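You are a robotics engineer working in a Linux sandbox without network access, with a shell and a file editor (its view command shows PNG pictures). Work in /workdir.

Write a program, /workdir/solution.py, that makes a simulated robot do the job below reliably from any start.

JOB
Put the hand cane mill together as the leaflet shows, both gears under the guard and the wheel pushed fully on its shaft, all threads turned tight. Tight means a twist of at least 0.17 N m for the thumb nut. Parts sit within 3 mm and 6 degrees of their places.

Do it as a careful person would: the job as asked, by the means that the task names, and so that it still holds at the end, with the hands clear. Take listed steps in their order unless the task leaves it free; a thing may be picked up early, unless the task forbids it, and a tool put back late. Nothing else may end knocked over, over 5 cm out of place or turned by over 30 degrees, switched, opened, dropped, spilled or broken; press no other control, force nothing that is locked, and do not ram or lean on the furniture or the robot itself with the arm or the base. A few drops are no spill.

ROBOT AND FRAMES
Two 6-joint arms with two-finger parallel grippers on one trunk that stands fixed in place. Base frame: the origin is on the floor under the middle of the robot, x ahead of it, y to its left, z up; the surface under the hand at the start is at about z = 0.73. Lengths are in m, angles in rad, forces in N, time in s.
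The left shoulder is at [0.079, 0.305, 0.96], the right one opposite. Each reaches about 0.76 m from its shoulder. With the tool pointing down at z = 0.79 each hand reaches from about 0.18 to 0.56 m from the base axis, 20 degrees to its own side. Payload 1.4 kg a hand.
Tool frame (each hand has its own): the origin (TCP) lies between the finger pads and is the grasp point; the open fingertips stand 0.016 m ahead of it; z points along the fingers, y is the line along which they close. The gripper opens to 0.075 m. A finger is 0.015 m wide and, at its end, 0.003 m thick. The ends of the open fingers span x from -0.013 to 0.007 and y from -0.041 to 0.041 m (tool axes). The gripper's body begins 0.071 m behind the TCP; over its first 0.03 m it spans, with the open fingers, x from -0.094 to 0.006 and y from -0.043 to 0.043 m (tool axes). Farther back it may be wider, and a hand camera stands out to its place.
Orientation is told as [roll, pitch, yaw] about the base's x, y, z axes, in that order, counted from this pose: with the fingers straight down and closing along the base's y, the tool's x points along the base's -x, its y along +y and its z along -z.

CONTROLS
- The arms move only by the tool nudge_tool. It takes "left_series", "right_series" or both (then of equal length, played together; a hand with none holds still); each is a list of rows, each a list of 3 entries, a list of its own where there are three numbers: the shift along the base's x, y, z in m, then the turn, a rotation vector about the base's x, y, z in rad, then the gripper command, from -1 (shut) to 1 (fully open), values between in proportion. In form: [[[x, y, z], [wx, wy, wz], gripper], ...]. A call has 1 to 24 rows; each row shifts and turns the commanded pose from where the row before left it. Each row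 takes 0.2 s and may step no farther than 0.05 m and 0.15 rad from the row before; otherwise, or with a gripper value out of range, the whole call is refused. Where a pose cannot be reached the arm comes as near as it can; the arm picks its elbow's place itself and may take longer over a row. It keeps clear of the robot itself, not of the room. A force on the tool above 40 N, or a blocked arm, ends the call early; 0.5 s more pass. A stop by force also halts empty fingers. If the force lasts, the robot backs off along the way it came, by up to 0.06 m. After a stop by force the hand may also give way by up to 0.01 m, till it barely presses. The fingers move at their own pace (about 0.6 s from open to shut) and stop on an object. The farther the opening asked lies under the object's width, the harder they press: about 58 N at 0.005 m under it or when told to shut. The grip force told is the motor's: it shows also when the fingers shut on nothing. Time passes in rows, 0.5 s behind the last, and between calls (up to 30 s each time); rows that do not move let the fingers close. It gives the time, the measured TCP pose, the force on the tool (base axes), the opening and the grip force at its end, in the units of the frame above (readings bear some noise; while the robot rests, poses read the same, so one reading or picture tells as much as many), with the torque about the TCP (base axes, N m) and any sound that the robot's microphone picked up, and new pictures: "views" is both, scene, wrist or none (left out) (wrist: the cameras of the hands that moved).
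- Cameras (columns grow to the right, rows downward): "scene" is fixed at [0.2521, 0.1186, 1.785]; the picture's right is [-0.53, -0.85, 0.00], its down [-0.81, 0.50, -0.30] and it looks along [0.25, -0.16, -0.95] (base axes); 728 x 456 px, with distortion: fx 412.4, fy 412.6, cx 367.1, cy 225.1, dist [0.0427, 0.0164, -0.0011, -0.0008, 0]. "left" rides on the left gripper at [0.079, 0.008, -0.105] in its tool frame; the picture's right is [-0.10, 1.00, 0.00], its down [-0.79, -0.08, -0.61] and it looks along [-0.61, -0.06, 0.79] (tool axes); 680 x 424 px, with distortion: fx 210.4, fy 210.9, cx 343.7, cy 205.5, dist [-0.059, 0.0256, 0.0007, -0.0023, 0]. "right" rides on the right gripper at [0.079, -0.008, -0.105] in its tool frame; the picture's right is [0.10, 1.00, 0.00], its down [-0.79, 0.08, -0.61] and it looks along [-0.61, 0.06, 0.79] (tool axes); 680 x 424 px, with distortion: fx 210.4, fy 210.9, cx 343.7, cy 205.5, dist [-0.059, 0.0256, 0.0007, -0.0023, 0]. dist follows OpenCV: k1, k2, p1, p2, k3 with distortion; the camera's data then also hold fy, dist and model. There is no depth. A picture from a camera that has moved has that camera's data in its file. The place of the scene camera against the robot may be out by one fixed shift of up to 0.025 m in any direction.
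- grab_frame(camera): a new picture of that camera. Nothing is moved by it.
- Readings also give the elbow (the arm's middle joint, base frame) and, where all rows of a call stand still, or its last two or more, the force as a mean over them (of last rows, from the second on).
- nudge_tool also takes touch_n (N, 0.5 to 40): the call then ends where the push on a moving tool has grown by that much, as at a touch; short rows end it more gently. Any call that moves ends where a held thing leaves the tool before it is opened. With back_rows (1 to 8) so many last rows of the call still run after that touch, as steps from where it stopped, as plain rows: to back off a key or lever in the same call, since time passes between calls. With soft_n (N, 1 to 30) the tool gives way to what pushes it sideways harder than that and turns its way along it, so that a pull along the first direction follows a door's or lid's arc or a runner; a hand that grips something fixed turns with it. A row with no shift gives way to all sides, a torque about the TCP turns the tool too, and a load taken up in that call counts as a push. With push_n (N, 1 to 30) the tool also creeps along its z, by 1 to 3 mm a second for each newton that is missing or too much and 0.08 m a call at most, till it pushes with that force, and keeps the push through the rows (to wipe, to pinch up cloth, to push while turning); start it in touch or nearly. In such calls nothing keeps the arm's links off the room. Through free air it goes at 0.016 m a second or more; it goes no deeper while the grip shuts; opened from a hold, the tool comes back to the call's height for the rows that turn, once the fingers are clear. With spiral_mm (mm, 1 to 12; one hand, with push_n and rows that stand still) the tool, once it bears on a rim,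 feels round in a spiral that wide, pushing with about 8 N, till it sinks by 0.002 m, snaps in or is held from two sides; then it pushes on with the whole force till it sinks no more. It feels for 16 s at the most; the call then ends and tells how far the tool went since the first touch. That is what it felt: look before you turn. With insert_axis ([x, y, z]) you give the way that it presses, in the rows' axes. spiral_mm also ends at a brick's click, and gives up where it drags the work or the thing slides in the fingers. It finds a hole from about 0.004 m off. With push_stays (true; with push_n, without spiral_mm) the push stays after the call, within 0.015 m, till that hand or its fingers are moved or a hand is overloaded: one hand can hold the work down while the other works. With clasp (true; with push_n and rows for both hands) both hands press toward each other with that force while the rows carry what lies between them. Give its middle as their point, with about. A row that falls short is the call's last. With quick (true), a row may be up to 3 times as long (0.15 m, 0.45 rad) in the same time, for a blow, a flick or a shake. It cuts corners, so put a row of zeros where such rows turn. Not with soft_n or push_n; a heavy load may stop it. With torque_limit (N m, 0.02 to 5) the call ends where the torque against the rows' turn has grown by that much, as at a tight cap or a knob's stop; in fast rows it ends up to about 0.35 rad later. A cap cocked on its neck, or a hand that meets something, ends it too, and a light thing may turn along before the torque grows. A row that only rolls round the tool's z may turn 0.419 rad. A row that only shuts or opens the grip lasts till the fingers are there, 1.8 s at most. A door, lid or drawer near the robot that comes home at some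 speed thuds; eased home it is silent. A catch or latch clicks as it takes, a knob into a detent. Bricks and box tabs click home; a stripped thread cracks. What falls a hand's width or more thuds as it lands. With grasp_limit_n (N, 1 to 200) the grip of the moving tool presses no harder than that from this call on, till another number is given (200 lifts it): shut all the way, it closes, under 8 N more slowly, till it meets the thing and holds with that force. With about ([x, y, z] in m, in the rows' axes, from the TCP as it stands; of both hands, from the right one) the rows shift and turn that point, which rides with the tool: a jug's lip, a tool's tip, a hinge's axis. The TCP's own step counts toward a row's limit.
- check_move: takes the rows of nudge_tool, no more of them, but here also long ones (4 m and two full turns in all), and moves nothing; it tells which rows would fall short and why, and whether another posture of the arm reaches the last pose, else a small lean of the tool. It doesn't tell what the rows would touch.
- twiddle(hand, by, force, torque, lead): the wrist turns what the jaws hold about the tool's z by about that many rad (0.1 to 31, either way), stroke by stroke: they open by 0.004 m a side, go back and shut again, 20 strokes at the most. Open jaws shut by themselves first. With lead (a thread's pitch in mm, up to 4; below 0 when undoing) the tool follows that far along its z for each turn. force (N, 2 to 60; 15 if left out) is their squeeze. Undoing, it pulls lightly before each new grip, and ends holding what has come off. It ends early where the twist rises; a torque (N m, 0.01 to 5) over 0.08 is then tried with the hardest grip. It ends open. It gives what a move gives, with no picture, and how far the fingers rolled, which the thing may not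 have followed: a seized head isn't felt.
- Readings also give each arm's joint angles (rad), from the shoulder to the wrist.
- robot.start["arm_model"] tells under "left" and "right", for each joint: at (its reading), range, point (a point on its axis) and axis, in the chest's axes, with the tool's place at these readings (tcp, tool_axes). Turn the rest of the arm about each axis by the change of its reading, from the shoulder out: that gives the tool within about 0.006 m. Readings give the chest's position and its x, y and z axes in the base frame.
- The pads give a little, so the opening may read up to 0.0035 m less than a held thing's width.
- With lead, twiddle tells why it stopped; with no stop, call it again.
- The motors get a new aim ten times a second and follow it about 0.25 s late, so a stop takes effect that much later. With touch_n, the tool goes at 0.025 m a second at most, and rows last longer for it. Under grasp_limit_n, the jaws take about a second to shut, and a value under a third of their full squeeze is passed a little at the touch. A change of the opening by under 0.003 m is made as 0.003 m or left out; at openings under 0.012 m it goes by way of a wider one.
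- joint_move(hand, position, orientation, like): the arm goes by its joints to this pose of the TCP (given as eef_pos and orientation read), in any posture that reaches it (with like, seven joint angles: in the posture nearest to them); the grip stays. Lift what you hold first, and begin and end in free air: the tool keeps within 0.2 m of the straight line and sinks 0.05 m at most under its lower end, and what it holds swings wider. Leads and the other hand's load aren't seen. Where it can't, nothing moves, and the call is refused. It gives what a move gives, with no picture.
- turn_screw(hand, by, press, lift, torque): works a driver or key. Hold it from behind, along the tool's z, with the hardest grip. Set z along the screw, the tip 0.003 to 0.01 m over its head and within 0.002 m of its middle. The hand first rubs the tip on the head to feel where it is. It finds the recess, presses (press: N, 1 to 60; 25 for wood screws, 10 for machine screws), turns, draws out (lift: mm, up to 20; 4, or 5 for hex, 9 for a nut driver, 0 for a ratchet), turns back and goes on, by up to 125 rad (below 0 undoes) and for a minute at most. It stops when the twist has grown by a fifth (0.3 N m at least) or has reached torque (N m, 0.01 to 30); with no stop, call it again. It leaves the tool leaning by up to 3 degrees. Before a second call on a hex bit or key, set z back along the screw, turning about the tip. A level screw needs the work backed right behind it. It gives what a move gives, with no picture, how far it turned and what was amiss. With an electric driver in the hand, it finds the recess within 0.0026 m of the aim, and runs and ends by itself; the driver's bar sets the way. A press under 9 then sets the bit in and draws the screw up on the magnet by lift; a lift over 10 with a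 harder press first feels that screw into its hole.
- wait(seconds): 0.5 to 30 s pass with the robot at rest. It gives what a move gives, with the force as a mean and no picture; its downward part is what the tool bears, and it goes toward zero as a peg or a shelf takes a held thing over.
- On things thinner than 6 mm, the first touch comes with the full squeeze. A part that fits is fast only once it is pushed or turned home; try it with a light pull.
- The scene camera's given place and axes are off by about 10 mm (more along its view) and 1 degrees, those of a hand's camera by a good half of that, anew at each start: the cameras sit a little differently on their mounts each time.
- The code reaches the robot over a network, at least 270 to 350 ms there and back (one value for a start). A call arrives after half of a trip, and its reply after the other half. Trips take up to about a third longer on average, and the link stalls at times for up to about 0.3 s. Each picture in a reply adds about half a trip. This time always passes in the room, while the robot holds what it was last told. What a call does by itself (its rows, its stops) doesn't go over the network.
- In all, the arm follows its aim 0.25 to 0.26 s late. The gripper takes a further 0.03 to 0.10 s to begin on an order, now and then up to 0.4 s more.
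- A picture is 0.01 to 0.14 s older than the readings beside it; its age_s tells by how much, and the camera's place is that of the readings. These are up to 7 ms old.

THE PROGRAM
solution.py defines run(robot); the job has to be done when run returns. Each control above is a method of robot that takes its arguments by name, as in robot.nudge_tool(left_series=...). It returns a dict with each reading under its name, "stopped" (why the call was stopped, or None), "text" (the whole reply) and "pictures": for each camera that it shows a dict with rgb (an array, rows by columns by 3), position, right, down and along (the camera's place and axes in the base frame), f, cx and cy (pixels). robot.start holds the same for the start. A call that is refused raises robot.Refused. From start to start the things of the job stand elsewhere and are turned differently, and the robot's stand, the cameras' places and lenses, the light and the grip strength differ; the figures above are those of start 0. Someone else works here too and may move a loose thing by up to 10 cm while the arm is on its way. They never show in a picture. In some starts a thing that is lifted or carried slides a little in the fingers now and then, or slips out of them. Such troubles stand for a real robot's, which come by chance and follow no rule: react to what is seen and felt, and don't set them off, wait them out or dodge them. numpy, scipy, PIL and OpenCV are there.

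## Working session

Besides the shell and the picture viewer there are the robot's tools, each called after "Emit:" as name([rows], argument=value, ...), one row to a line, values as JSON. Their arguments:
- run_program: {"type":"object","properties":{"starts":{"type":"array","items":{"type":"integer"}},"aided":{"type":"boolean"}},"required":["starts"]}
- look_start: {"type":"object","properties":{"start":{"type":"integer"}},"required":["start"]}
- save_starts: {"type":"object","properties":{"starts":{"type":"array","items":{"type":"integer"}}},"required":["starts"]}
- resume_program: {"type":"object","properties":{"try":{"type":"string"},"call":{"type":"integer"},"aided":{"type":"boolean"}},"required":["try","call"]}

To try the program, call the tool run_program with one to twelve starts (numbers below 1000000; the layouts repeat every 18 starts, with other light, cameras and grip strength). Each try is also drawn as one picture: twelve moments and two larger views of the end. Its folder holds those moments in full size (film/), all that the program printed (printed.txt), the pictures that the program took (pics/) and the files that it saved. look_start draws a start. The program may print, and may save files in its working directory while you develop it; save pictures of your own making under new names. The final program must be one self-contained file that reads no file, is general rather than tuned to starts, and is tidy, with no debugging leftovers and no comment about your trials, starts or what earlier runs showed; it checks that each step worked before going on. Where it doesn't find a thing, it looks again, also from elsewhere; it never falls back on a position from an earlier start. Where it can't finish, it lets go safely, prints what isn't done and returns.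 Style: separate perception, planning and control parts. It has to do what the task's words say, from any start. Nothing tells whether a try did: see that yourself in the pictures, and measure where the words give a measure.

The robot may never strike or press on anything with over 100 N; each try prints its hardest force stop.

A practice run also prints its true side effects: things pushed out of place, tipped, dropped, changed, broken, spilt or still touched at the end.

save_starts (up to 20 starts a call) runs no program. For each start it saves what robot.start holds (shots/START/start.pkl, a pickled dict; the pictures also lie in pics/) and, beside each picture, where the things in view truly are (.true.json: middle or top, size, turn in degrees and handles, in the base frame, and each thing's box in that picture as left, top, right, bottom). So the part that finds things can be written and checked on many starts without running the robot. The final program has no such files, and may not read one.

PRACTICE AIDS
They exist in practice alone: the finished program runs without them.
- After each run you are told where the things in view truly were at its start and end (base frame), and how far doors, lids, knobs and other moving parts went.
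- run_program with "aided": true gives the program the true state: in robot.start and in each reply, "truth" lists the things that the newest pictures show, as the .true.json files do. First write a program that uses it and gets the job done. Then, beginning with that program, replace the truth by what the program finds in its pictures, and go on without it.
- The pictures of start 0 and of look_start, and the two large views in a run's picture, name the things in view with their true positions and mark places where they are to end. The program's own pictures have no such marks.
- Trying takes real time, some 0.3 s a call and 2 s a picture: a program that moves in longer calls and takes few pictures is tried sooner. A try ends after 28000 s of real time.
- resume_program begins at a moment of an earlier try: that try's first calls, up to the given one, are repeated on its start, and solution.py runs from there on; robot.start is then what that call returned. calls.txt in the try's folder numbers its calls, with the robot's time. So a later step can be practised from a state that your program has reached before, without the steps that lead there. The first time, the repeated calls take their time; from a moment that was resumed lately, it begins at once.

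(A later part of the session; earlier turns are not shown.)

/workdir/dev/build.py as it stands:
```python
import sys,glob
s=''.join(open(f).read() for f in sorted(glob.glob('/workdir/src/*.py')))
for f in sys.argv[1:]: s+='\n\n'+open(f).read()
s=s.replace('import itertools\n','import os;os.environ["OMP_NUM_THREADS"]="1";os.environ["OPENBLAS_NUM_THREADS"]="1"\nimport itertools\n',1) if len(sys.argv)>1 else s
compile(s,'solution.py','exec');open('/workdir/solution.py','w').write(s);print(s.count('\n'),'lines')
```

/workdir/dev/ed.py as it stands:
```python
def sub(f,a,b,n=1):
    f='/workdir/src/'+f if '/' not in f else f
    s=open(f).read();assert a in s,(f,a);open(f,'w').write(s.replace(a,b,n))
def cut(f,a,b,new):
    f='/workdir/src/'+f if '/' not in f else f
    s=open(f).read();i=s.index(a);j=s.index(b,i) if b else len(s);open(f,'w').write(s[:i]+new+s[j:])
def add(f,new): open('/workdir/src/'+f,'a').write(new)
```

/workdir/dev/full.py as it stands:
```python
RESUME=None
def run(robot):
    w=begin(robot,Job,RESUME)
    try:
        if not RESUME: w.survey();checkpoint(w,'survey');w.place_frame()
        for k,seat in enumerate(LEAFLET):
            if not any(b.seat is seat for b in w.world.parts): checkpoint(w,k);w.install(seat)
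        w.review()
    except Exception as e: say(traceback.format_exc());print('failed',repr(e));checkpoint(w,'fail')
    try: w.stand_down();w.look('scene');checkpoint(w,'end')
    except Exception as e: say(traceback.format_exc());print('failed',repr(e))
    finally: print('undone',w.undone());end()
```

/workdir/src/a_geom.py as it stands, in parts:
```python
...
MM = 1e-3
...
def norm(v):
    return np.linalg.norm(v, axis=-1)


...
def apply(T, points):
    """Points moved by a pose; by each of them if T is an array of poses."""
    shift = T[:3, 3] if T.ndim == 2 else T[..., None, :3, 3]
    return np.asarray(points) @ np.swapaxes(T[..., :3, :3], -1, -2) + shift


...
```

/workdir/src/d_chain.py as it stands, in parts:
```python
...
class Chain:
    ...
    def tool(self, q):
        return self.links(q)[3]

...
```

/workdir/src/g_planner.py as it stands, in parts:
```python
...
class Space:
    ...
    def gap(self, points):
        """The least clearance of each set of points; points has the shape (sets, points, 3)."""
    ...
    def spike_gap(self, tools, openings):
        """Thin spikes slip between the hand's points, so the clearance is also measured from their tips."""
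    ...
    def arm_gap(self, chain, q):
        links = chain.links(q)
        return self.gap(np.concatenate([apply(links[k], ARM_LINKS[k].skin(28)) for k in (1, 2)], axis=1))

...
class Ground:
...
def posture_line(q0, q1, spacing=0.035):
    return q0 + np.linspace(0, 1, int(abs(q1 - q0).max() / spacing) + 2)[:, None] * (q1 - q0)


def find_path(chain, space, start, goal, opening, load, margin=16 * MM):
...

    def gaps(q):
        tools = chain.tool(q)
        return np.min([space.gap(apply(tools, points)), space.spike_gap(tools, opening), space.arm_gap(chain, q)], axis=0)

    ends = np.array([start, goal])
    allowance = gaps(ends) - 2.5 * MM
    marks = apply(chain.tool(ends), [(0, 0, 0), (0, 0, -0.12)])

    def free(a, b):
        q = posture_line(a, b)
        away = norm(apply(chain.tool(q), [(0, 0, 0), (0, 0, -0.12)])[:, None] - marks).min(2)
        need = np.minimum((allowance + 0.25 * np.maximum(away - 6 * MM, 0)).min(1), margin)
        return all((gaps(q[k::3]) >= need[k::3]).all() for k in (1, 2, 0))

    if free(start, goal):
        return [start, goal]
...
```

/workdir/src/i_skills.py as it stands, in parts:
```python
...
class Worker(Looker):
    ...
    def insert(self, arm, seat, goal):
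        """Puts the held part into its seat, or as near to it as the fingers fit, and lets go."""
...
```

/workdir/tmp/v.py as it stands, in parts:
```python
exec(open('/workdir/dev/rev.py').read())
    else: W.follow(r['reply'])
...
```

```bash
cd /workdir; sed -i '2d' tmp/v.py; python tmp/v.py
```

```text
0.0386 [ 0.  0. 48.] 0.5458362102508545 gap at hover [0.02]
3 0.06171298027038574
[21.   21.   21.   21.   21.   21.   21.   21.   21.   21.   20.97 11.36  5.09 15.52]
coarse [24.   24.   24.   24.   24.   24.   24.   24.   24.   24.   20.97 11.36  8.29 15.52]
fine [24.   24.   24.   24.   24.   24.   24.   24.   24.   24.   20.97 11.36  5.66 15.52]
spike [21.   21.   21.   21.   21.   21.   21.   21.   21.   21.   21.   12.12  5.09 21.  ]
steps [18.09 18.29 18.49 18.69 18.88 19.08 19.26 19.45 19.63 19.8  19.98 20.14 20.3 ]
start gap [21.] [24.    0.28]
```

```bash
cd /workdir; grep -n "posture_line" src/*.py; cat src/h_arm.py
```

```text
src/g_planner.py:131:def posture_line(q0, q1, spacing=0.035):
src/g_planner.py:148:        q = posture_line(a, b)
src/h_arm.py:116:            path = np.vstack(path[:1] + [posture_line(a, b, 0.02)[1:] for a, b in zip(path, path[1:])])


# ======================================================================================
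# Control: moving the arms
# ======================================================================================
class Trouble(Exception):
    """A step did not go as planned."""


class Halt(Exception):
    """It is not safe to go on."""


def grip_for(opening):
    return float(np.clip(2 * opening / FULL_OPENING - 1, -1, 1))


def play(aims, **options):
    """Plays joint aims, one a row, for one arm or both; raises Trouble if the robot stops short."""
    first = next(iter(aims))
    for i in range(0, len(aims[first]), 24):
        series = {}
        for arm, rows in aims.items():
            poses = arm.chain.tool(np.array([arm.aim] + list(rows[i:i + 24])))
            series[arm.side + '_series'] = [[(B[:3, 3] - A[:3, 3]).tolist(), rotvec(B[:3, :3] @ A[:3, :3].T).tolist(),
                                             arm.grip] for A, B in zip(poses, poses[1:])]
            arm.aim = rows[i:i + 24][-1]
        reply = first.call('nudge_tool', **series, **options)
        if reply['stopped'] or 'now the measured' in reply['text'] or 'out of reach' in reply['text']:
            for arm in aims:
                if 'left the tool' in (reply['stopped'] or ''):
                    arm.dropped, arm.tool.load = True, 0.0
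                else:
                    arm.blocked = bool(reply['stopped'])
                    arm.knocks += arm.blocked
                arm.restart()
            if first.blocked and first.knocks == 6:
                raise Halt(f'the {first.side} arm keeps running into things')
            raise Trouble(f'a move ended early ({reply["stopped"] or "out of reach"})')


class Arm:
    """Drives one soft arm to true poses. Its aim leads them by what it gives under its load and by a learnt trim."""
    STIFFNESS = np.array([450, 450, 450, 14, 14, 14.0])
    MOST_TRIM = np.array([2, 2.5, 3.5, 4, 4, 4]) * DEG

    def __init__(self, robot, world, side):
        self.robot, self.world, self.side = robot, world, side
        self.tool = world.tools[side]
        self.chain = self.tool.chain
        self.reply, self.grip, self.held_width, self.leeway = robot.start, 1.0, 0.0, np.zeros(3)
        self.dropped, self.blocked, self.knocks = False, False, 0
        self.restart()

    @property
    def load(self):
        return self.world.load_of(self.tool)

    @property
    def force(self):
        return np.array(self.reply[self.side + '_ft_force'])

    @property
    def pressure(self):
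        """The force on the tool that its load's weight does not account for."""
        return norm(self.force + 9.81 * self.tool.load * Z)

    @property
    def pressing(self):
        """Whether the tool bears on something, beyond what friction may feign."""
        return self.pressure > 10

    @property
    def emptied(self):
        """Whether the load has slipped out of the fingers."""
        return bool(self.load) and (self.dropped or self.tool.opening < min(self.held_width / 2, MM if self.load.lost else 1))

    def restart(self):
        """Goes on from where the arm is, after the robot itself has moved or stopped it."""
        self.trim = np.zeros(6)
        self.aim = self.aim_for(self.tool.posture)

    def call(self, control, **arguments):
        try:
            self.reply = getattr(self.robot, control)(**arguments)
        except self.robot.Refused as refusal:
            self.restart()
            raise Trouble(f'the robot refused: {refusal}')
        self.world.follow(self.reply)
        return self.reply

    def aim_for(self, posture):
        self.goal = q = self.tool.reading_for(posture)
        sag = (self.chain.gravity(q, self.tool.load) - self.chain.gravity(q, 0)) / self.STIFFNESS if self.tool.load else 0
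        return q - sag + self.trim

    def timing(self, path, pace):
        """When, in rows of at most pace metres, each posture of a path is reached."""
        poses = self.chain.tool(path)
        turn = norm((poses[1:, :3, :3] - poses[:-1, :3, :3]).reshape(-1, 9)) / 2 ** 0.5
        length = np.maximum(norm(np.diff(poses[:, :3, 3], axis=0)) / pace, turn / min(0.13, 8 * pace))
        return np.r_[0, np.cumsum(length + 1e-9)]

    @staticmethod
    def rows(path, time):
        """The path, cut into rows that begin and end gently."""
        share = np.ones(int(time[-1]) + (3 if time[-1] > 1.5 else 1))
        share[[0, -1]] = 0.35
        return list(np.array([np.interp(np.cumsum(share) / share.sum() * time[-1], time, q) for q in path.T]).T)

    def move(self, stretches, pace, **options):
        """Moves through stretches of true postures, slowing down between them."""
        aims = [self.aim]
        for stretch in stretches:
            path = aims[-1:] + [self.aim_for(q) for q in stretch]
            path = np.vstack(path[:1] + [posture_line(a, b, 0.02)[1:] for a, b in zip(path, path[1:])])
            aims += self.rows(path, self.timing(path, pace))
        play({self: aims[1:] + aims[-1:]}, **options)

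    def postures(self, poses):
        postures = self.chain.solve(np.array(poses))
        least = np.minimum(self.chain.room(self.tool.posture) - 2 * DEG, 1 * DEG)
        if (self.chain.room(postures) < least).any() or abs(np.diff(postures, axis=0)).max(initial=0) > 0.7:
            raise Trouble(f'the {self.side} arm cannot reach there')
        return postures

    def glide(self, poses, pace=0.012, **options):
        """Moves the tool along straight lines through the poses."""
        path = []
        for A, B in zip([self.tool.pose] + list(poses), poses):
            step = step_between(A, B)
            count = int(max(norm(step[:3]) / 0.015, norm(step[3:]) / 0.08)) + 1
            path += [blend(A, B, k / count) for k in range(1, count + 1)]
        self.move([self.postures(path)], pace, **options)

    def travel(self, T):
        """Goes to a tool pose by a way that is clear of everything known."""
        goal, body = self.chain.solve(T), self.load
        load = apply(body.local, body.kind.shape.skin(8)) if body else np.zeros((0, 3))
        path = self.chain.room(goal).min() > 0 and find_path(
            self.chain, free_space(self.world, self.tool), self.tool.posture, goal, self.tool.opening, load)
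        if not path:
            raise Trouble(f'the {self.side} arm finds no free way')
        self.trim = np.zeros(6)
        self.move([[q] for q in path[1:]], 0.03)
        if norm(self.lag()) > 4.5 * MM and self.pressure < 6:
            self.restart()
            self.move([[goal]], 0.03)
        self.check_lag((4.5 if self.pressing else 22) * MM)

    def park(self):
        if norm(self.tool.posture - self.tool.home) > 0.15:
            self.travel(self.chain.tool(self.tool.home))

    def lag(self):
        """The shift by which the tool has fallen short of its last goal."""
        goal, now = self.chain.tool(np.array([self.goal, self.tool.q]))
        return goal[:3, 3] - now[:3, 3]

    def check_lag(self, most=22 * MM):
        """After a move through free air the arm has to be near its goal."""
        twist = norm(step_between(*self.chain.tool(np.array([self.goal, self.tool.q])))[3:])
        if norm(self.lag()) > most or twist > 6 * DEG:
            self.blocked = True
            raise Trouble(f'the {self.side} arm has not got where it was sent')

    def learn(self, gain):
        """Trims the aim by a share of what the last move, made through free air, has fallen short."""
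        self.check_lag()
        self.trim = np.clip(self.trim + gain * (self.goal - self.tool.q), -self.MOST_TRIM, self.MOST_TRIM)
        self.goal = self.goal + gain * (self.tool.q - self.goal)

    def miss(self, T, point=(0, 0, 0)):
        """How far a point of the tool is from where it would be at T, with a little added for the turn."""
        return norm(apply(T, point) - apply(self.tool.pose, point)) + 0.03 * norm(step_between(T, self.tool.pose)[3:])

    def settle(self, T, back, tolerance, point=(0, 0, 0), tries=4):
        """Comes to a pose in free air. Each try ends with the same short approach, so friction acts alike in each."""
        self.leeway = np.zeros(3)
        for _ in range(tries):
            if self.miss(T, point) < tolerance:
                break
            self.move([[q] for q in self.postures([shifted(T, d * MM * back) for d in (5, 3, 1, 0)])], 0.008)
            if self.pressing:
                return self.check_lag(4.5 * MM)
            self.learn(0.9 if self.miss(T, point) > 2 * MM else 0.6)

    def advance(self, start, direction, distance, step, firmness):
        """Goes along a line from start, in steps, till it is held back by firmness; gives how far it got.

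        It gives way to a push from the side, as the soft arm would else wedge what it holds against a wall.
        """
        for gone in np.linspace(0, distance, int(np.ceil(distance / step)) + 1)[1:]:
            for _ in range(4):
                self.glide([shifted(start, gone * direction + self.leeway)], pace=0.005)
                push = self.force - self.force @ direction * direction
                self.leeway = self.leeway + 1.5 * MM * ramp(norm(push), 2.5, 10) * unit(push)
                held_back = self.lag() @ direction > firmness or norm(self.force) > 24
                if not held_back or norm(push) < 4.5:
                    break
            if held_back:
                break
        return (self.tool.pose - start)[:3, 3] @ direction

    def back_out(self, direction, distance):
        """Draws the tool back gently. Tells whether it has come free."""
        self.trim = np.zeros(6)
        self.relax()
        return self.advance(self.tool.pose, direction, max(distance, MM), 6 * MM, 9 * MM) > distance - 9 * MM

    def relax(self):
        """Stops pressing on whatever the tool touches."""
        self.leeway = np.zeros(3)
        self.move([[self.tool.posture]], 0.01)

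    def open(self, width, squeeze=200):
        """Moves the fingers to an opening; at 0 they close on whatever is between them, with squeeze newtons at most."""
        self.grip = grip_for(width)
        play({self: [self.aim]}, grasp_limit_n=squeeze)


def glide_together(arms, grasps, way, pace=0.01):
    """Moves a thing that both hands hold, at the grasps, through a way of close poses."""
    paths = [np.array([arm.aim] + [arm.aim_for(q) for q in arm.postures(way @ grasp)]) for arm, grasp in zip(arms, grasps)]
    time = np.r_[0, np.cumsum(np.max([np.diff(arm.timing(path, pace)) for arm, path in zip(arms, paths)], axis=0))]
    play({arm: arm.rows(path, time) for arm, path in zip(arms, paths)})
```

```bash
cd /workdir; sed -n 292,382p src/g_planner.py
```

```text
    far = chain.solve(way[0] @ grasps[left])
    cost[left] = np.where(abs(far - q).max(-1) < 1.2, np.maximum(strain, chain.strain(far)), np.inf)
    return cost + 0.3 * ramp(downward, 0.9, 0.0)


def way_gaps(chain, space, kind, way, grasps, widths):
    """The hand's clearance along a way of a thing, if it can also get out where the way ends (past the thing, if given)."""
    openings, ends = ajar(widths), way[-1] @ grasps
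    gap = space.hand_gap(ends, openings, fine=False)
    for k, T in enumerate(way[::-1]):
        left = np.flatnonzero(gap > 0)
        tools = T @ grasps[left]
        gap[left] = np.minimum(gap[left], space.hand_gap(tools, openings[left]))
        if k in (0, len(way) - 1):
            gap[left] = np.minimum(gap[left], space.arm_gap(chain, chain.solve(tools)) - 6 * MM)
    space, shut_in = space.plus([(kind.shape, way[-1])] if kind else []), gap > 0
    for directions in (np.tile(way_back(way), (len(ends), 1)), -ends[:, :3, 2]):
        left = np.flatnonzero(shut_in)
        for distance in (0.032, 0.02, 0.01):
            left = left[space.hand_gap(shifted(ends[left], distance * directions[left]), openings[left], False) > 0.5 * MM]
        shut_in[left] = False
    return np.where(shut_in, -1, gap)


def way_back(way):
    return unit(way[-2, :3, 3] - way[-1, :3, 3])


def blindness(space, shape, T, grasps):
    """The share of a thing at T that other things hide from the hand's camera, for each grasp."""
    eyes = apply(T @ grasps, [EYE])[:, 0]
    return np.mean([first_hits([(solid, shifted(P, -point)) for solid, P in space.solids], unit(eyes - point))[0]
                    < norm(eyes - point) for point in apply(T, some_of(shape.marks[:, :3], 6))], axis=0)


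# A goal is a way of a thing to where it is let go. If it is a seat, rest is where the thing belongs in the frame and
# mouth is its pose as it meets the seat.
Goal = namedtuple('Goal', 'way cost rest release mouth lean span', defaults=[0.0, None, None, None, np.pi, FULL_OPENING])
Leg = namedtuple('Leg', 'arm grasp width goal slanted', defaults=[False])


def seat_goals(seat, frame, rests):
    lead = np.array(seat.lead) * MM
    return [Goal(frame @ polyline(shifted(rest, release), lead - release), 0.5 * k, rest, release,
                 frame @ shifted(rest, (seat.depth + 4) * MM * unit(lead[-1])), seat.lean * DEG, seat.span * MM)
            for rest in rests for k, release in enumerate(np.array(seat.release) * MM)]


def table_goals(kind, spots):
    """Ways to set a thing down; those on which it would stand tall and tippy cost more."""
    goals = []
    for bed in kind.beds:
        corners = apply(bed, kind.shape.vertices)
        feet = corners[corners[:, 2] < 0.3 * MM, :2]
        tippy = ramp(corners[:, 2].max() / (np.ptp(feet, axis=0).min() + MM), 2, 6)
        goals += [Goal(line(shifted(T, spot), 0.035 * Z), 0.7 * tippy)
                  for spot in spots for T in resting_turns(kind, [bed], 30 * DEG)]
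    return goals


def hanging_goals(kind, local, opening, spots):
    """Ways to put a held thing down on whichever corner comes lowest. The lower its middle ends, the better."""
    tools = pose(R=ATTITUDES[::7])
    poses, hand = tools @ local, apply(tools, hand_points(ajar(opening), True))
    origins = apply(poses, [kind.shape.middle])[:, 0]
    heights = origins[:, 2] - np.minimum(apply(poses, kind.shape.vertices)[..., 2].min(1), hand[..., 2].min(1) - 3 * MM)
    return [Goal(line(shifted(T, spot - origin + height * Z), 0.035 * Z), 40 * height)
            for spot in spots for T, origin, height in zip(poses, origins, heights)]


class Stops:
    """Goals of one thing, with the cost of each grasp there for each arm. Collisions are checked on demand."""

    def __init__(self, arms, space, kind, goals, added=0.0):
        self.arms, self.kind, self.goals, self.grasps = arms, kind, goals, Grasps.of(kind)
        self.spaces = beside_parked(space, arms)
        poses, levels = self.grasps.poses, {}
        self.costs = np.full((len(arms), len(goals), len(poses)), np.inf, np.float32)
        for j, goal in enumerate(goals):
            T = goal.way[-1]
            key = tuple(T[2].round(5))
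            if key not in levels:
                levels[key] = Space([]).hand_gap(T @ poses, self.grasps.widths, False) > 0.8 * MM
            usable = levels[key] & (-poses[:, :3, 2] @ (way_back(goal.way) @ T[:3, :3]) >= np.cos(goal.lean))
            for a, arm in enumerate(arms):
                self.costs[a, j, usable] = posture_costs(arm.chain, goal.way, poses[usable]) + goal.cost
            if goal.rest is not None:
                usable = np.isfinite(self.costs[:, j]).any(0)
                self.costs[:, j, usable] += (2 * blindness(space, kind.shape, goal.mouth, poses[usable]) ** 2
                                             + 6 * (self.grasps.widths[usable] > goal.span))
        self.costs += self.grasps.costs / 2 + added
```

```bash
cd /workdir; cp -r src old/src_ctx15; python - <<'E'
import sys;sys.path.insert(0,'/workdir/dev')
from ed import *
sub('g_planner.py','''    def gaps(q):
        tools = chain.tool(q)
        return np.min([space.gap(apply(tools, points)), space.spike_gap(tools, opening), space.arm_gap(chain, q)], axis=0)

    ends = np.array([start, goal])
    allowance = gaps(ends) - 2.5 * MM
    marks = apply(chain.tool(ends), [(0, 0, 0), (0, 0, -0.12)])

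    def free(a, b):
        q = posture_line(a, b)
        away = norm(apply(chain.tool(q), [(0, 0, 0), (0, 0, -0.12)])[:, None] - marks).min(2)
        need = np.minimum((allowance + 0.25 * np.maximum(away - 6 * MM, 0)).min(1), margin)
        return all((gaps(q[k::3]) >= need[k::3]).all() for k in (1, 2, 0))
''','''    def gaps(q):
        tools = chain.tool(q)
        return np.c_[np.minimum(space.gap(apply(tools, points)), space.spike_gap(tools, opening)), space.arm_gap(chain, q)]

    ends = np.array([start, goal])
    allowance = gaps(ends) - 2.5 * MM
    marks = apply(chain.tool(ends), [(0, 0, 0), (0, 0, -0.12)])

    def free(a, b):
        q = posture_line(a, b)
        q = np.vstack([q, (q[0] + q[1]) / 2, (q[-2] + q[-1]) / 2])
        away = norm(apply(chain.tool(q), [(0, 0, 0), (0, 0, -0.12)])[:, None] - marks).min(2)
        need = np.minimum((allowance + 0.25 * np.maximum(away - 6 * MM, 0)[..., None]).min(1), margin)
        return all((gaps(q[k::3]) >= need[k::3]).all() for k in (1, 2, 0))
''')
E
python tmp/v.py
```

```text
0.0386 [ 0.  0. 48.] 0.5019886493682861 gap at hover [0.02]
3 0.10847640037536621
[21.   19.61 19.85 21.   21.   15.52]
coarse [21.14 19.61 19.85 23.42 22.73 15.52]
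fine [21.14 19.61 19.85 23.42 22.73 15.52]
spike [21. 21. 21. 21. 21. 21.]
steps [10.81 10.83 10.84 10.85 10.87]
start gap [21.] [24.    0.28]
```

```bash
cd /workdir; grep -n "RESUME" dev/full.py | head -3; python dev/build.py dev/wrap.py dev/full.py; python -c "import solution"
```

```text
1:RESUME=None
3:    w=begin(robot,Job,RESUME)
5:        if not RESUME: w.survey();checkpoint(w,'survey');w.place_frame()
3116 lines
```

Emit:
run_program(starts=[41,42,43,51,56,58,60,63,65], aided=true)

```text
start 41: the program ran to its end; ended at 3157 s after 1527 calls; force stops 0; side effects: none; picture: runs/031_start41/film.png
truly, at the start (base frame, m): cane mill frame middle [0.545, 0.01, 0.809], turned 163.0 degrees; juice pan middle [0.635, 0.405, 0.746], turned -90.0 degrees; half bearing middle [0.458, 0.161, 0.742], turned -43.0 degrees; double bearing middle [0.442, 0.305, 0.759], turned -90.0 degrees; half bearing middle [0.442, 0.37, 0.748], turned -90.0 degrees; half bearing middle [0.442, -0.168, 0.748], turned -91.0 degrees; double bearing middle [0.441, -0.233, 0.759], turned -91.0 degrees; half bearing middle [0.439, -0.298, 0.748], turned -91.0 degrees; short roller middle [0.521, 0.386, 0.767], turned 180.0 degrees; long roller middle [0.519, -0.262, 0.767], turned 179.0 degrees; gear guard middle [0.65, 0.268, 0.808], turned -90.0 degrees; mill top plate middle [0.631, -0.357, 0.747], turned -1.0 degrees; hand wheel middle [0.639, -0.215, 0.765], turned 59.0 degrees; feed chute middle [0.59, 0.186, 0.749], turned 105.0 degrees; thumb nut middle [0.442, 0.435, 0.749], turned -90.0 degrees; thumb nut middle [0.437, -0.363, 0.749], turned -91.0 degrees
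truly, at the end (base frame, m): cane mill frame middle [0.344, 0.092, 0.809], turned -41.0 degrees; juice pan middle [0.343, 0.092, 0.756], turned 139.0 degrees; double bearing middle [0.304, 0.127, 0.819], turned 139.0 degrees; half bearing middle [0.304, 0.127, 0.854], turned 139.0 degrees; double bearing middle [0.384, 0.057, 0.819], turned -41.0 degrees; short roller middle [0.339, 0.096, 0.796], turned -130.0 degrees; long roller middle [0.349, 0.088, 0.842], turned -131.0 degrees; gear guard middle [0.286, 0.142, 0.818], turned -40.0 degrees; mill top plate middle [0.344, 0.091, 0.878], turned 139.0 degrees; hand wheel middle [0.417, 0.03, 0.842], turned 49.0 degrees; feed chute middle [0.304, 0.046, 0.785], turned -41.0 degrees; thumb nut middle [0.288, 0.108, 0.888], turned -1.0 degrees; thumb nut middle [0.399, 0.075, 0.888], turned 24.0 degrees; first mill tray middle [0.555, 0.34, 0.749], turned -90.0 degrees; second mill tray middle [0.553, -0.271, 0.749], turned -91.0 degrees; tea cup middle [0.43, 0.758, 0.771], turned 176.0 degrees
truly, parts that move: table chilli sauce bottle flip cap turns from 0 (shut) to 150 (open) degrees: -0 at the start, -0 to -0 on the way, -0 at the end
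Trying again: the thumb nut is not where it was.
Trying again: the thumb nut is not to be found.
undone []

start 42: the program ran to its end; ended at 641 s after 271 calls; force stops 0; side effects: none; picture: runs/031_start42/film.png
truly, at the start (base frame, m): cane mill frame middle [0.502, -0.082, 0.809], turned 107.0 degrees; juice pan middle [0.672, 0.314, 0.746], turned -96.0 degrees; half bearing middle [0.566, 0.072, 0.742], turned -82.0 degrees; double bearing middle [0.471, 0.233, 0.759], turned -96.0 degrees; half bearing middle [0.477, 0.297, 0.748], turned -96.0 degrees; half bearing middle [0.465, -0.311, 0.748], turned -84.0 degrees; double bearing middle [0.472, -0.375, 0.759], turned -84.0 degrees; half bearing middle [0.479, -0.44, 0.748], turned -84.0 degrees; short roller middle [0.557, 0.306, 0.767], turned 174.0 degrees; long roller middle [0.553, -0.394, 0.767], turned -174.0 degrees; gear guard middle [0.674, 0.177, 0.808], turned -96.0 degrees; mill top plate middle [0.677, -0.474, 0.747], turned 6.0 degrees; hand wheel middle [0.666, -0.331, 0.765], turned 66.0 degrees; feed chute middle [0.729, -0.019, 0.743], turned -60.0 degrees; thumb nut middle [0.483, 0.362, 0.749], turned -96.0 degrees; thumb nut middle [0.486, -0.505, 0.749], turned -84.0 degrees
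truly, at the end (base frame, m): cane mill frame middle [0.343, -0.046, 0.809], turned -41.0 degrees; juice pan middle [0.672, 0.314, 0.746], turned -96.0 degrees; half bearing middle [0.566, 0.072, 0.742], turned -82.0 degrees; double bearing middle [0.471, 0.233, 0.759], turned -96.0 degrees; half bearing middle [0.477, 0.297, 0.748], turned -96.0 degrees; half bearing middle [0.465, -0.311, 0.748], turned -84.0 degrees; double bearing middle [0.472, -0.375, 0.759], turned -84.0 degrees; half bearing middle [0.479, -0.44, 0.748], turned -84.0 degrees; short roller middle [0.557, 0.306, 0.767], turned 174.0 degrees; long roller middle [0.553, -0.394, 0.767], turned -174.0 degrees; gear guard middle [0.674, 0.177, 0.808], turned -96.0 degrees; mill top plate middle [0.677, -0.474, 0.747], turned 6.0 degrees; hand wheel middle [0.666, -0.331, 0.765], turned 66.0 degrees; feed chute middle [0.729, -0.019, 0.743], turned -60.0 degrees; thumb nut middle [0.483, 0.362, 0.749], turned -96.0 degrees; thumb nut middle [0.486, -0.505, 0.749], turned -84.0 degrees
Trying again: the right arm finds no free way.
failed Trouble('the frame could not be stood in front of the robot')
undone ['juice pan', 'half bearing', 'half bearing', 'short roller', 'double bearing', 'double bearing', 'long roller', 'half bearing', 'half bearing', 'top plate', 'thumb nut', 'thumb nut', 'feed chute', 'gear guard', 'hand wheel']

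start 43: the program ran to its end; ended at 3351 s after 1718 calls; force stops 0; side effects: none; picture: runs/031_start43/film.png
truly, at the start (base frame, m): cane mill frame middle [0.501, 0.013, 0.809], turned -75.0 degrees; juice pan middle [0.635, 0.405, 0.746], turned -90.0 degrees; half bearing middle [0.468, 0.167, 0.742], turned -62.0 degrees; double bearing middle [0.442, 0.305, 0.759], turned -90.0 degrees; half bearing middle [0.442, 0.37, 0.748], turned -90.0 degrees; half bearing middle [0.442, -0.186, 0.748], turned -89.0 degrees; double bearing middle [0.443, -0.251, 0.759], turned -89.0 degrees; half bearing middle [0.444, -0.316, 0.748], turned -89.0 degrees; short roller middle [0.521, 0.386, 0.767], turned 180.0 degrees; long roller middle [0.522, -0.278, 0.767], turned -179.0 degrees; gear guard middle [0.65, 0.268, 0.808], turned -90.0 degrees; mill top plate middle [0.638, -0.368, 0.747], turned 1.0 degrees; hand wheel middle [0.64, -0.225, 0.765], turned 61.0 degrees; feed chute middle [0.584, 0.227, 0.752], turned 96.0 degrees; thumb nut middle [0.442, 0.435, 0.749], turned -90.0 degrees; thumb nut middle [0.445, -0.381, 0.749], turned -89.0 degrees
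truly, at the end (base frame, m): cane mill frame middle [0.347, 0.088, 0.809], turned -42.0 degrees; juice pan middle [0.345, 0.089, 0.756], turned 138.0 degrees; half bearing middle [0.386, 0.052, 0.784], turned -42.0 degrees; half bearing middle [0.386, 0.052, 0.854], turned -42.0 degrees; gear guard middle [0.29, 0.14, 0.818], turned -42.0 degrees; mill top plate middle [0.346, 0.088, 0.878], turned 138.0 degrees; hand wheel middle [0.418, 0.024, 0.842], turned 48.0 degrees; feed chute middle [0.306, 0.042, 0.785], turned -42.0 degrees; thumb nut middle [0.291, 0.105, 0.888], turned 62.0 degrees; thumb nut middle [0.402, 0.07, 0.888], turned -171.0 degrees; first mill tray middle [0.555, 0.34, 0.749], turned -90.0 degrees; second mill tray middle [0.556, -0.285, 0.749], turned -89.0 degrees; table chilli sauce bottle flip cap middle [0.63, 0.699, 0.907], turned to -0.0 degrees (shut 0.0, open 150.0)
truly, parts that move: table chilli sauce bottle flip cap turns from 0 (shut) to 150 (open) degrees: -0 at the start, -0 to -0 on the way, -0 at the end
Trying again: the half bearing does not go into its seat.
Trying again: the double bearing does not go into its seat.
undone []

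start 51: the program ran to its end; ended at 2760 s after 1456 calls; force stops 0; side effects: none; picture: runs/031_start51/film.png
truly, at the start (base frame, m): cane mill frame middle [0.516, 0.085, 0.809], turned -148.0 degrees; juice pan middle [0.685, 0.455, 0.746], turned -90.0 degrees; half bearing middle [0.491, 0.283, 0.748], turned 149.0 degrees; double bearing middle [0.492, 0.356, 0.759], turned -90.0 degrees; half bearing middle [0.492, 0.421, 0.748], turned -90.0 degrees; half bearing middle [0.467, -0.167, 0.748], turned -83.0 degrees; double bearing middle [0.475, -0.232, 0.759], turned -83.0 degrees; half bearing middle [0.483, -0.296, 0.748], turned -83.0 degrees; short roller middle [0.571, 0.437, 0.767], turned 180.0 degrees; long roller middle [0.557, -0.249, 0.767], turned -173.0 degrees; gear guard middle [0.7, 0.319, 0.808], turned -90.0 degrees; mill top plate middle [0.681, -0.326, 0.747], turned 7.0 degrees; hand wheel middle [0.668, -0.184, 0.765], turned 67.0 degrees; feed chute middle [0.718, 0.157, 0.743], turned 32.0 degrees; thumb nut middle [0.492, 0.486, 0.749], turned -90.0 degrees; thumb nut middle [0.491, -0.361, 0.749], turned -83.0 degrees
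truly, at the end (base frame, m): cane mill frame middle [0.345, 0.094, 0.809], turned -41.0 degrees; juice pan middle [0.344, 0.092, 0.756], turned -41.0 degrees; half bearing middle [0.305, 0.129, 0.784], turned -41.0 degrees; double bearing middle [0.305, 0.129, 0.819], turned -41.0 degrees; half bearing middle [0.305, 0.129, 0.854], turned 139.0 degrees; double bearing middle [0.385, 0.059, 0.819], turned -41.0 degrees; short roller middle [0.34, 0.099, 0.796], turned -131.0 degrees; long roller middle [0.35, 0.09, 0.842], turned 49.0 degrees; gear guard middle [0.287, 0.144, 0.818], turned -41.0 degrees; mill top plate middle [0.345, 0.093, 0.878], turned 139.0 degrees; hand wheel middle [0.417, 0.031, 0.842], turned 49.0 degrees; feed chute middle [0.304, 0.048, 0.785], turned -41.0 degrees; thumb nut middle [0.289, 0.111, 0.888], turned -177.0 degrees; thumb nut middle [0.4, 0.077, 0.888], turned -166.0 degrees; first mill tray middle [0.605, 0.391, 0.749], turned -90.0 degrees; second mill tray middle [0.591, -0.252, 0.749], turned -83.0 degrees
Trying again: a move ended early (stopped in row 5 (right hand): the held thing left the tool; the commanded pose is now the measured one).
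Trying again: the half bearing is not where it was.
undone []

start 56: the program ran to its end; ended at 2554 s after 1295 calls; force stops 0; side effects: none; picture: runs/031_start56/film.png
truly, at the start (base frame, m): cane mill frame middle [0.56, -0.112, 0.809], turned -168.0 degrees; juice pan middle [0.635, 0.305, 0.746], turned -90.0 degrees; half bearing middle [0.533, 0.056, 0.742], turned 81.0 degrees; double bearing middle [0.442, 0.205, 0.759], turned -90.0 degrees; half bearing middle [0.442, 0.27, 0.748], turned -90.0 degrees; half bearing middle [0.428, -0.306, 0.748], turned -88.0 degrees; double bearing middle [0.43, -0.371, 0.759], turned -88.0 degrees; half bearing middle [0.432, -0.436, 0.748], turned -88.0 degrees; short roller middle [0.521, 0.286, 0.767], turned 180.0 degrees; long roller middle [0.509, -0.396, 0.767], turned -178.0 degrees; gear guard middle [0.65, 0.168, 0.808], turned -90.0 degrees; mill top plate middle [0.626, -0.485, 0.747], turned 2.0 degrees; hand wheel middle [0.627, -0.342, 0.765], turned 62.0 degrees; feed chute middle [0.526, 0.142, 0.775], turned -90.0 degrees; thumb nut middle [0.442, 0.335, 0.749], turned -90.0 degrees; thumb nut middle [0.434, -0.501, 0.749], turned -88.0 degrees
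truly, at the end (base frame, m): cane mill frame middle [0.345, -0.047, 0.809], turned -41.0 degrees; juice pan middle [0.346, -0.046, 0.756], turned -42.0 degrees; half bearing middle [0.305, -0.012, 0.784], turned -41.0 degrees; half bearing middle [0.385, -0.082, 0.784], turned -41.0 degrees; double bearing middle [0.385, -0.082, 0.819], turned -41.0 degrees; half bearing middle [0.385, -0.082, 0.854], turned -41.0 degrees; short roller middle [0.34, -0.043, 0.796], turned -131.0 degrees; long roller middle [0.35, -0.051, 0.842], turned 49.0 degrees; gear guard middle [0.287, 0.004, 0.818], turned -41.0 degrees; mill top plate middle [0.345, -0.046, 0.878], turned -41.0 degrees; hand wheel middle [0.418, -0.109, 0.841], turned -131.0 degrees; feed chute middle [0.305, -0.093, 0.785], turned -41.0 degrees; thumb nut middle [0.289, -0.03, 0.888], turned 63.0 degrees; thumb nut middle [0.401, -0.064, 0.888], turned -151.0 degrees; tea cup middle [0.43, 0.658, 0.771], turned 176.0 degrees; second mill tray middle [0.544, -0.403, 0.749], turned -88.0 degrees
undone []

start 58: the program ran to its end; ended at 2793 s after 1403 calls; force stops 0; side effects: none; picture: runs/031_start58/film.png
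truly, at the start (base frame, m): cane mill frame middle [0.491, 0.203, 0.809], turned -14.0 degrees; juice pan middle [0.679, 0.559, 0.746], turned -87.0 degrees; half bearing middle [0.494, 0.385, 0.748], turned -87.0 degrees; double bearing middle [0.491, 0.45, 0.759], turned -87.0 degrees; half bearing middle [0.488, 0.515, 0.748], turned -87.0 degrees; half bearing middle [0.47, -0.029, 0.748], turned -88.0 degrees; double bearing middle [0.473, -0.094, 0.759], turned -88.0 degrees; half bearing middle [0.475, -0.159, 0.748], turned -88.0 degrees; short roller middle [0.566, 0.535, 0.767], turned -177.0 degrees; long roller middle [0.552, -0.118, 0.767], turned -178.0 degrees; gear guard middle [0.7, 0.424, 0.808], turned -87.0 degrees; mill top plate middle [0.67, -0.207, 0.747], turned 2.0 degrees; hand wheel middle [0.67, -0.063, 0.765], turned 62.0 degrees; feed chute middle [0.687, 0.209, 0.743], turned 11.0 degrees; thumb nut middle [0.485, 0.58, 0.749], turned -87.0 degrees; thumb nut middle [0.477, -0.224, 0.749], turned -88.0 degrees
truly, at the end (base frame, m): cane mill frame middle [0.343, 0.098, 0.809], turned -42.0 degrees; juice pan middle [0.343, 0.098, 0.756], turned -42.0 degrees; half bearing middle [0.304, 0.133, 0.784], turned -42.0 degrees; double bearing middle [0.304, 0.134, 0.819], turned -42.0 degrees; half bearing middle [0.304, 0.133, 0.854], turned -42.0 degrees; double bearing middle [0.383, 0.063, 0.819], turned -42.0 degrees; short roller middle [0.339, 0.103, 0.796], turned -132.0 degrees; long roller middle [0.349, 0.094, 0.842], turned 49.0 degrees; gear guard middle [0.286, 0.149, 0.818], turned -41.0 degrees; mill top plate middle [0.343, 0.097, 0.878], turned 138.0 degrees; hand wheel middle [0.416, 0.035, 0.842], turned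 49.0 degrees; feed chute middle [0.303, 0.052, 0.785], turned -42.0 degrees; thumb nut middle [0.288, 0.115, 0.888], turned -177.0 degrees; thumb nut middle [0.399, 0.081, 0.888], turned -140.0 degrees; first mill tray middle [0.602, 0.49, 0.749], turned -87.0 degrees; scrap tray middle [0.039, -0.673, 0.731], turned -88.0 degrees
Trying again: the half bearing is not where it was.
Trying again: a move ended early (stopped in row 5 (left hand): the held thing left the tool; the commanded pose is now the measured one).
undone []

start 60: the program ran to its end; ended at 3148 s after 1538 calls; force stops 0; side effects: none; picture: runs/031_start60/film.png
truly, at the start (base frame, m): cane mill frame middle [0.502, -0.082, 0.809], turned 107.0 degrees; juice pan middle [0.672, 0.314, 0.746], turned -96.0 degrees; half bearing middle [0.566, 0.072, 0.742], turned -82.0 degrees; double bearing middle [0.471, 0.233, 0.759], turned -96.0 degrees; half bearing middle [0.477, 0.297, 0.748], turned -96.0 degrees; half bearing middle [0.465, -0.311, 0.748], turned -84.0 degrees; double bearing middle [0.472, -0.375, 0.759], turned -84.0 degrees; half bearing middle [0.479, -0.44, 0.748], turned -84.0 degrees; short roller middle [0.557, 0.306, 0.767], turned 174.0 degrees; long roller middle [0.553, -0.394, 0.767], turned -174.0 degrees; gear guard middle [0.674, 0.177, 0.808], turned -96.0 degrees; mill top plate middle [0.677, -0.474, 0.747], turned 6.0 degrees; hand wheel middle [0.666, -0.331, 0.765], turned 66.0 degrees; feed chute middle [0.729, -0.019, 0.743], turned -60.0 degrees; thumb nut middle [0.483, 0.362, 0.749], turned -96.0 degrees; thumb nut middle [0.486, -0.505, 0.749], turned -84.0 degrees
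truly, at the end (base frame, m): cane mill frame middle [0.347, -0.047, 0.809], turned -41.0 degrees; juice pan middle [0.347, -0.048, 0.756], turned 138.0 degrees; half bearing middle [0.307, -0.012, 0.784], turned 139.0 degrees; half bearing middle [0.387, -0.081, 0.784], turned -41.0 degrees; double bearing middle [0.387, -0.081, 0.819], turned -40.0 degrees; half bearing middle [0.387, -0.081, 0.854], turned -40.0 degrees; short roller middle [0.342, -0.042, 0.796], turned -131.0 degrees; long roller middle [0.352, -0.051, 0.842], turned -130.0 degrees; gear guard middle [0.29, 0.004, 0.818], turned -41.0 degrees; mill top plate middle [0.348, -0.047, 0.878], turned -40.0 degrees; hand wheel middle [0.42, -0.109, 0.842], turned 51.0 degrees; feed chute middle [0.307, -0.092, 0.785], turned -41.0 degrees; thumb nut middle [0.291, -0.03, 0.888], turned -3.0 degrees; thumb nut middle [0.403, -0.063, 0.888], turned -56.0 degrees; tea cup middle [0.48, 0.658, 0.771], turned 176.0 degrees; tea cup middle [0.428, 0.71, 0.771], turned 145.0 degrees
Trying again: there is no way to bring the juice pan to its seat.
Trying again: the right arm has not got where it was sent.
undone []

start 63: the program ran to its end; ended at 2705 s after 1390 calls; force stops 0; side effects: none; picture: runs/031_start63/film.png
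truly, at the start (base frame, m): cane mill frame middle [0.534, 0.034, 0.809], turned -120.0 degrees; juice pan middle [0.635, 0.405, 0.746], turned -90.0 degrees; half bearing middle [0.456, 0.236, 0.748], turned 19.0 degrees; double bearing middle [0.442, 0.305, 0.759], turned -90.0 degrees; half bearing middle [0.442, 0.37, 0.748], turned -90.0 degrees; half bearing middle [0.442, -0.168, 0.748], turned -94.0 degrees; double bearing middle [0.437, -0.233, 0.759], turned -94.0 degrees; half bearing middle [0.433, -0.298, 0.748], turned -94.0 degrees; short roller middle [0.521, 0.386, 0.767], turned 180.0 degrees; long roller middle [0.514, -0.266, 0.767], turned 176.0 degrees; gear guard middle [0.65, 0.268, 0.808], turned -90.0 degrees; mill top plate middle [0.622, -0.366, 0.747], turned -4.0 degrees; hand wheel middle [0.636, -0.224, 0.765], turned 56.0 degrees; feed chute middle [0.543, 0.241, 0.749], turned 32.0 degrees; thumb nut middle [0.442, 0.435, 0.749], turned -90.0 degrees; thumb nut middle [0.428, -0.363, 0.749], turned -94.0 degrees
truly, at the end (base frame, m): cane mill frame middle [0.348, 0.085, 0.809], turned -43.0 degrees; juice pan middle [0.347, 0.085, 0.756], turned 137.0 degrees; half bearing middle [0.309, 0.121, 0.784], turned 137.0 degrees; double bearing middle [0.31, 0.121, 0.819], turned 137.0 degrees; half bearing middle [0.31, 0.121, 0.854], turned -43.0 degrees; double bearing middle [0.387, 0.049, 0.819], turned -43.0 degrees; short roller middle [0.343, 0.089, 0.796], turned 47.0 degrees; long roller middle [0.353, 0.08, 0.842], turned 47.0 degrees; gear guard middle [0.292, 0.137, 0.818], turned -43.0 degrees; mill top plate middle [0.349, 0.084, 0.878], turned 137.0 degrees; hand wheel middle [0.419, 0.02, 0.842], turned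 48.0 degrees; feed chute middle [0.307, 0.04, 0.785], turned -43.0 degrees; thumb nut middle [0.293, 0.103, 0.888], turned 176.0 degrees; thumb nut middle [0.403, 0.066, 0.888], turned -145.0 degrees; first mill tray middle [0.555, 0.34, 0.749], turned -90.0 degrees; second mill tray middle [0.548, -0.276, 0.749], turned -94.0 degrees
Trying again: the feed chute has slipped out.
undone []

start 65: the program ran to its end; ended at 2862 s after 1462 calls; force stops 0; side effects: none; picture: runs/031_start65/film.png
truly, at the start (base frame, m): cane mill frame middle [0.489, 0.087, 0.809], turned 117.0 degrees; juice pan middle [0.688, 0.455, 0.746], turned -89.0 degrees; half bearing middle [0.519, 0.283, 0.748], turned 9.0 degrees; double bearing middle [0.498, 0.351, 0.759], turned -89.0 degrees; half bearing middle [0.496, 0.416, 0.748], turned -89.0 degrees; half bearing middle [0.479, -0.129, 0.748], turned -91.0 degrees; double bearing middle [0.478, -0.194, 0.759], turned -91.0 degrees; half bearing middle [0.477, -0.259, 0.748], turned -91.0 degrees; short roller middle [0.575, 0.433, 0.767], turned -179.0 degrees; long roller middle [0.557, -0.223, 0.767], turned 179.0 degrees; gear guard middle [0.707, 0.319, 0.808], turned -89.0 degrees; mill top plate middle [0.669, -0.317, 0.747], turned -1.0 degrees; hand wheel middle [0.677, -0.174, 0.765], turned 59.0 degrees; feed chute middle [0.671, 0.211, 0.749], turned 62.0 degrees; thumb nut middle [0.495, 0.481, 0.749], turned -89.0 degrees; thumb nut middle [0.476, -0.324, 0.749], turned -91.0 degrees
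truly, at the end (base frame, m): cane mill frame middle [0.348, 0.091, 0.809], turned -41.0 degrees; juice pan middle [0.347, 0.093, 0.756], turned -42.0 degrees; half bearing middle [0.307, 0.126, 0.784], turned 139.0 degrees; double bearing middle [0.308, 0.126, 0.819], turned -41.0 degrees; half bearing middle [0.308, 0.126, 0.854], turned 139.0 degrees; double bearing middle [0.388, 0.057, 0.819], turned -40.0 degrees; short roller middle [0.343, 0.096, 0.796], turned -131.0 degrees; long roller middle [0.353, 0.088, 0.842], turned -131.0 degrees; gear guard middle [0.29, 0.142, 0.818], turned -41.0 degrees; mill top plate middle [0.348, 0.091, 0.878], turned 139.0 degrees; hand wheel middle [0.421, 0.029, 0.842], turned 49.0 degrees; feed chute middle [0.308, 0.045, 0.785], turned -41.0 degrees; thumb nut middle [0.292, 0.108, 0.888], turned -13.0 degrees; thumb nut middle [0.404, 0.075, 0.888], turned -151.0 degrees; first mill tray middle [0.61, 0.388, 0.749], turned -89.0 degrees; second mill tray middle [0.591, -0.231, 0.749], turned -91.0 degrees
Trying again: a move ended early (stopped in row 8 (right hand): the held thing left the tool; the commanded pose is now the measured one).
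undone []
```

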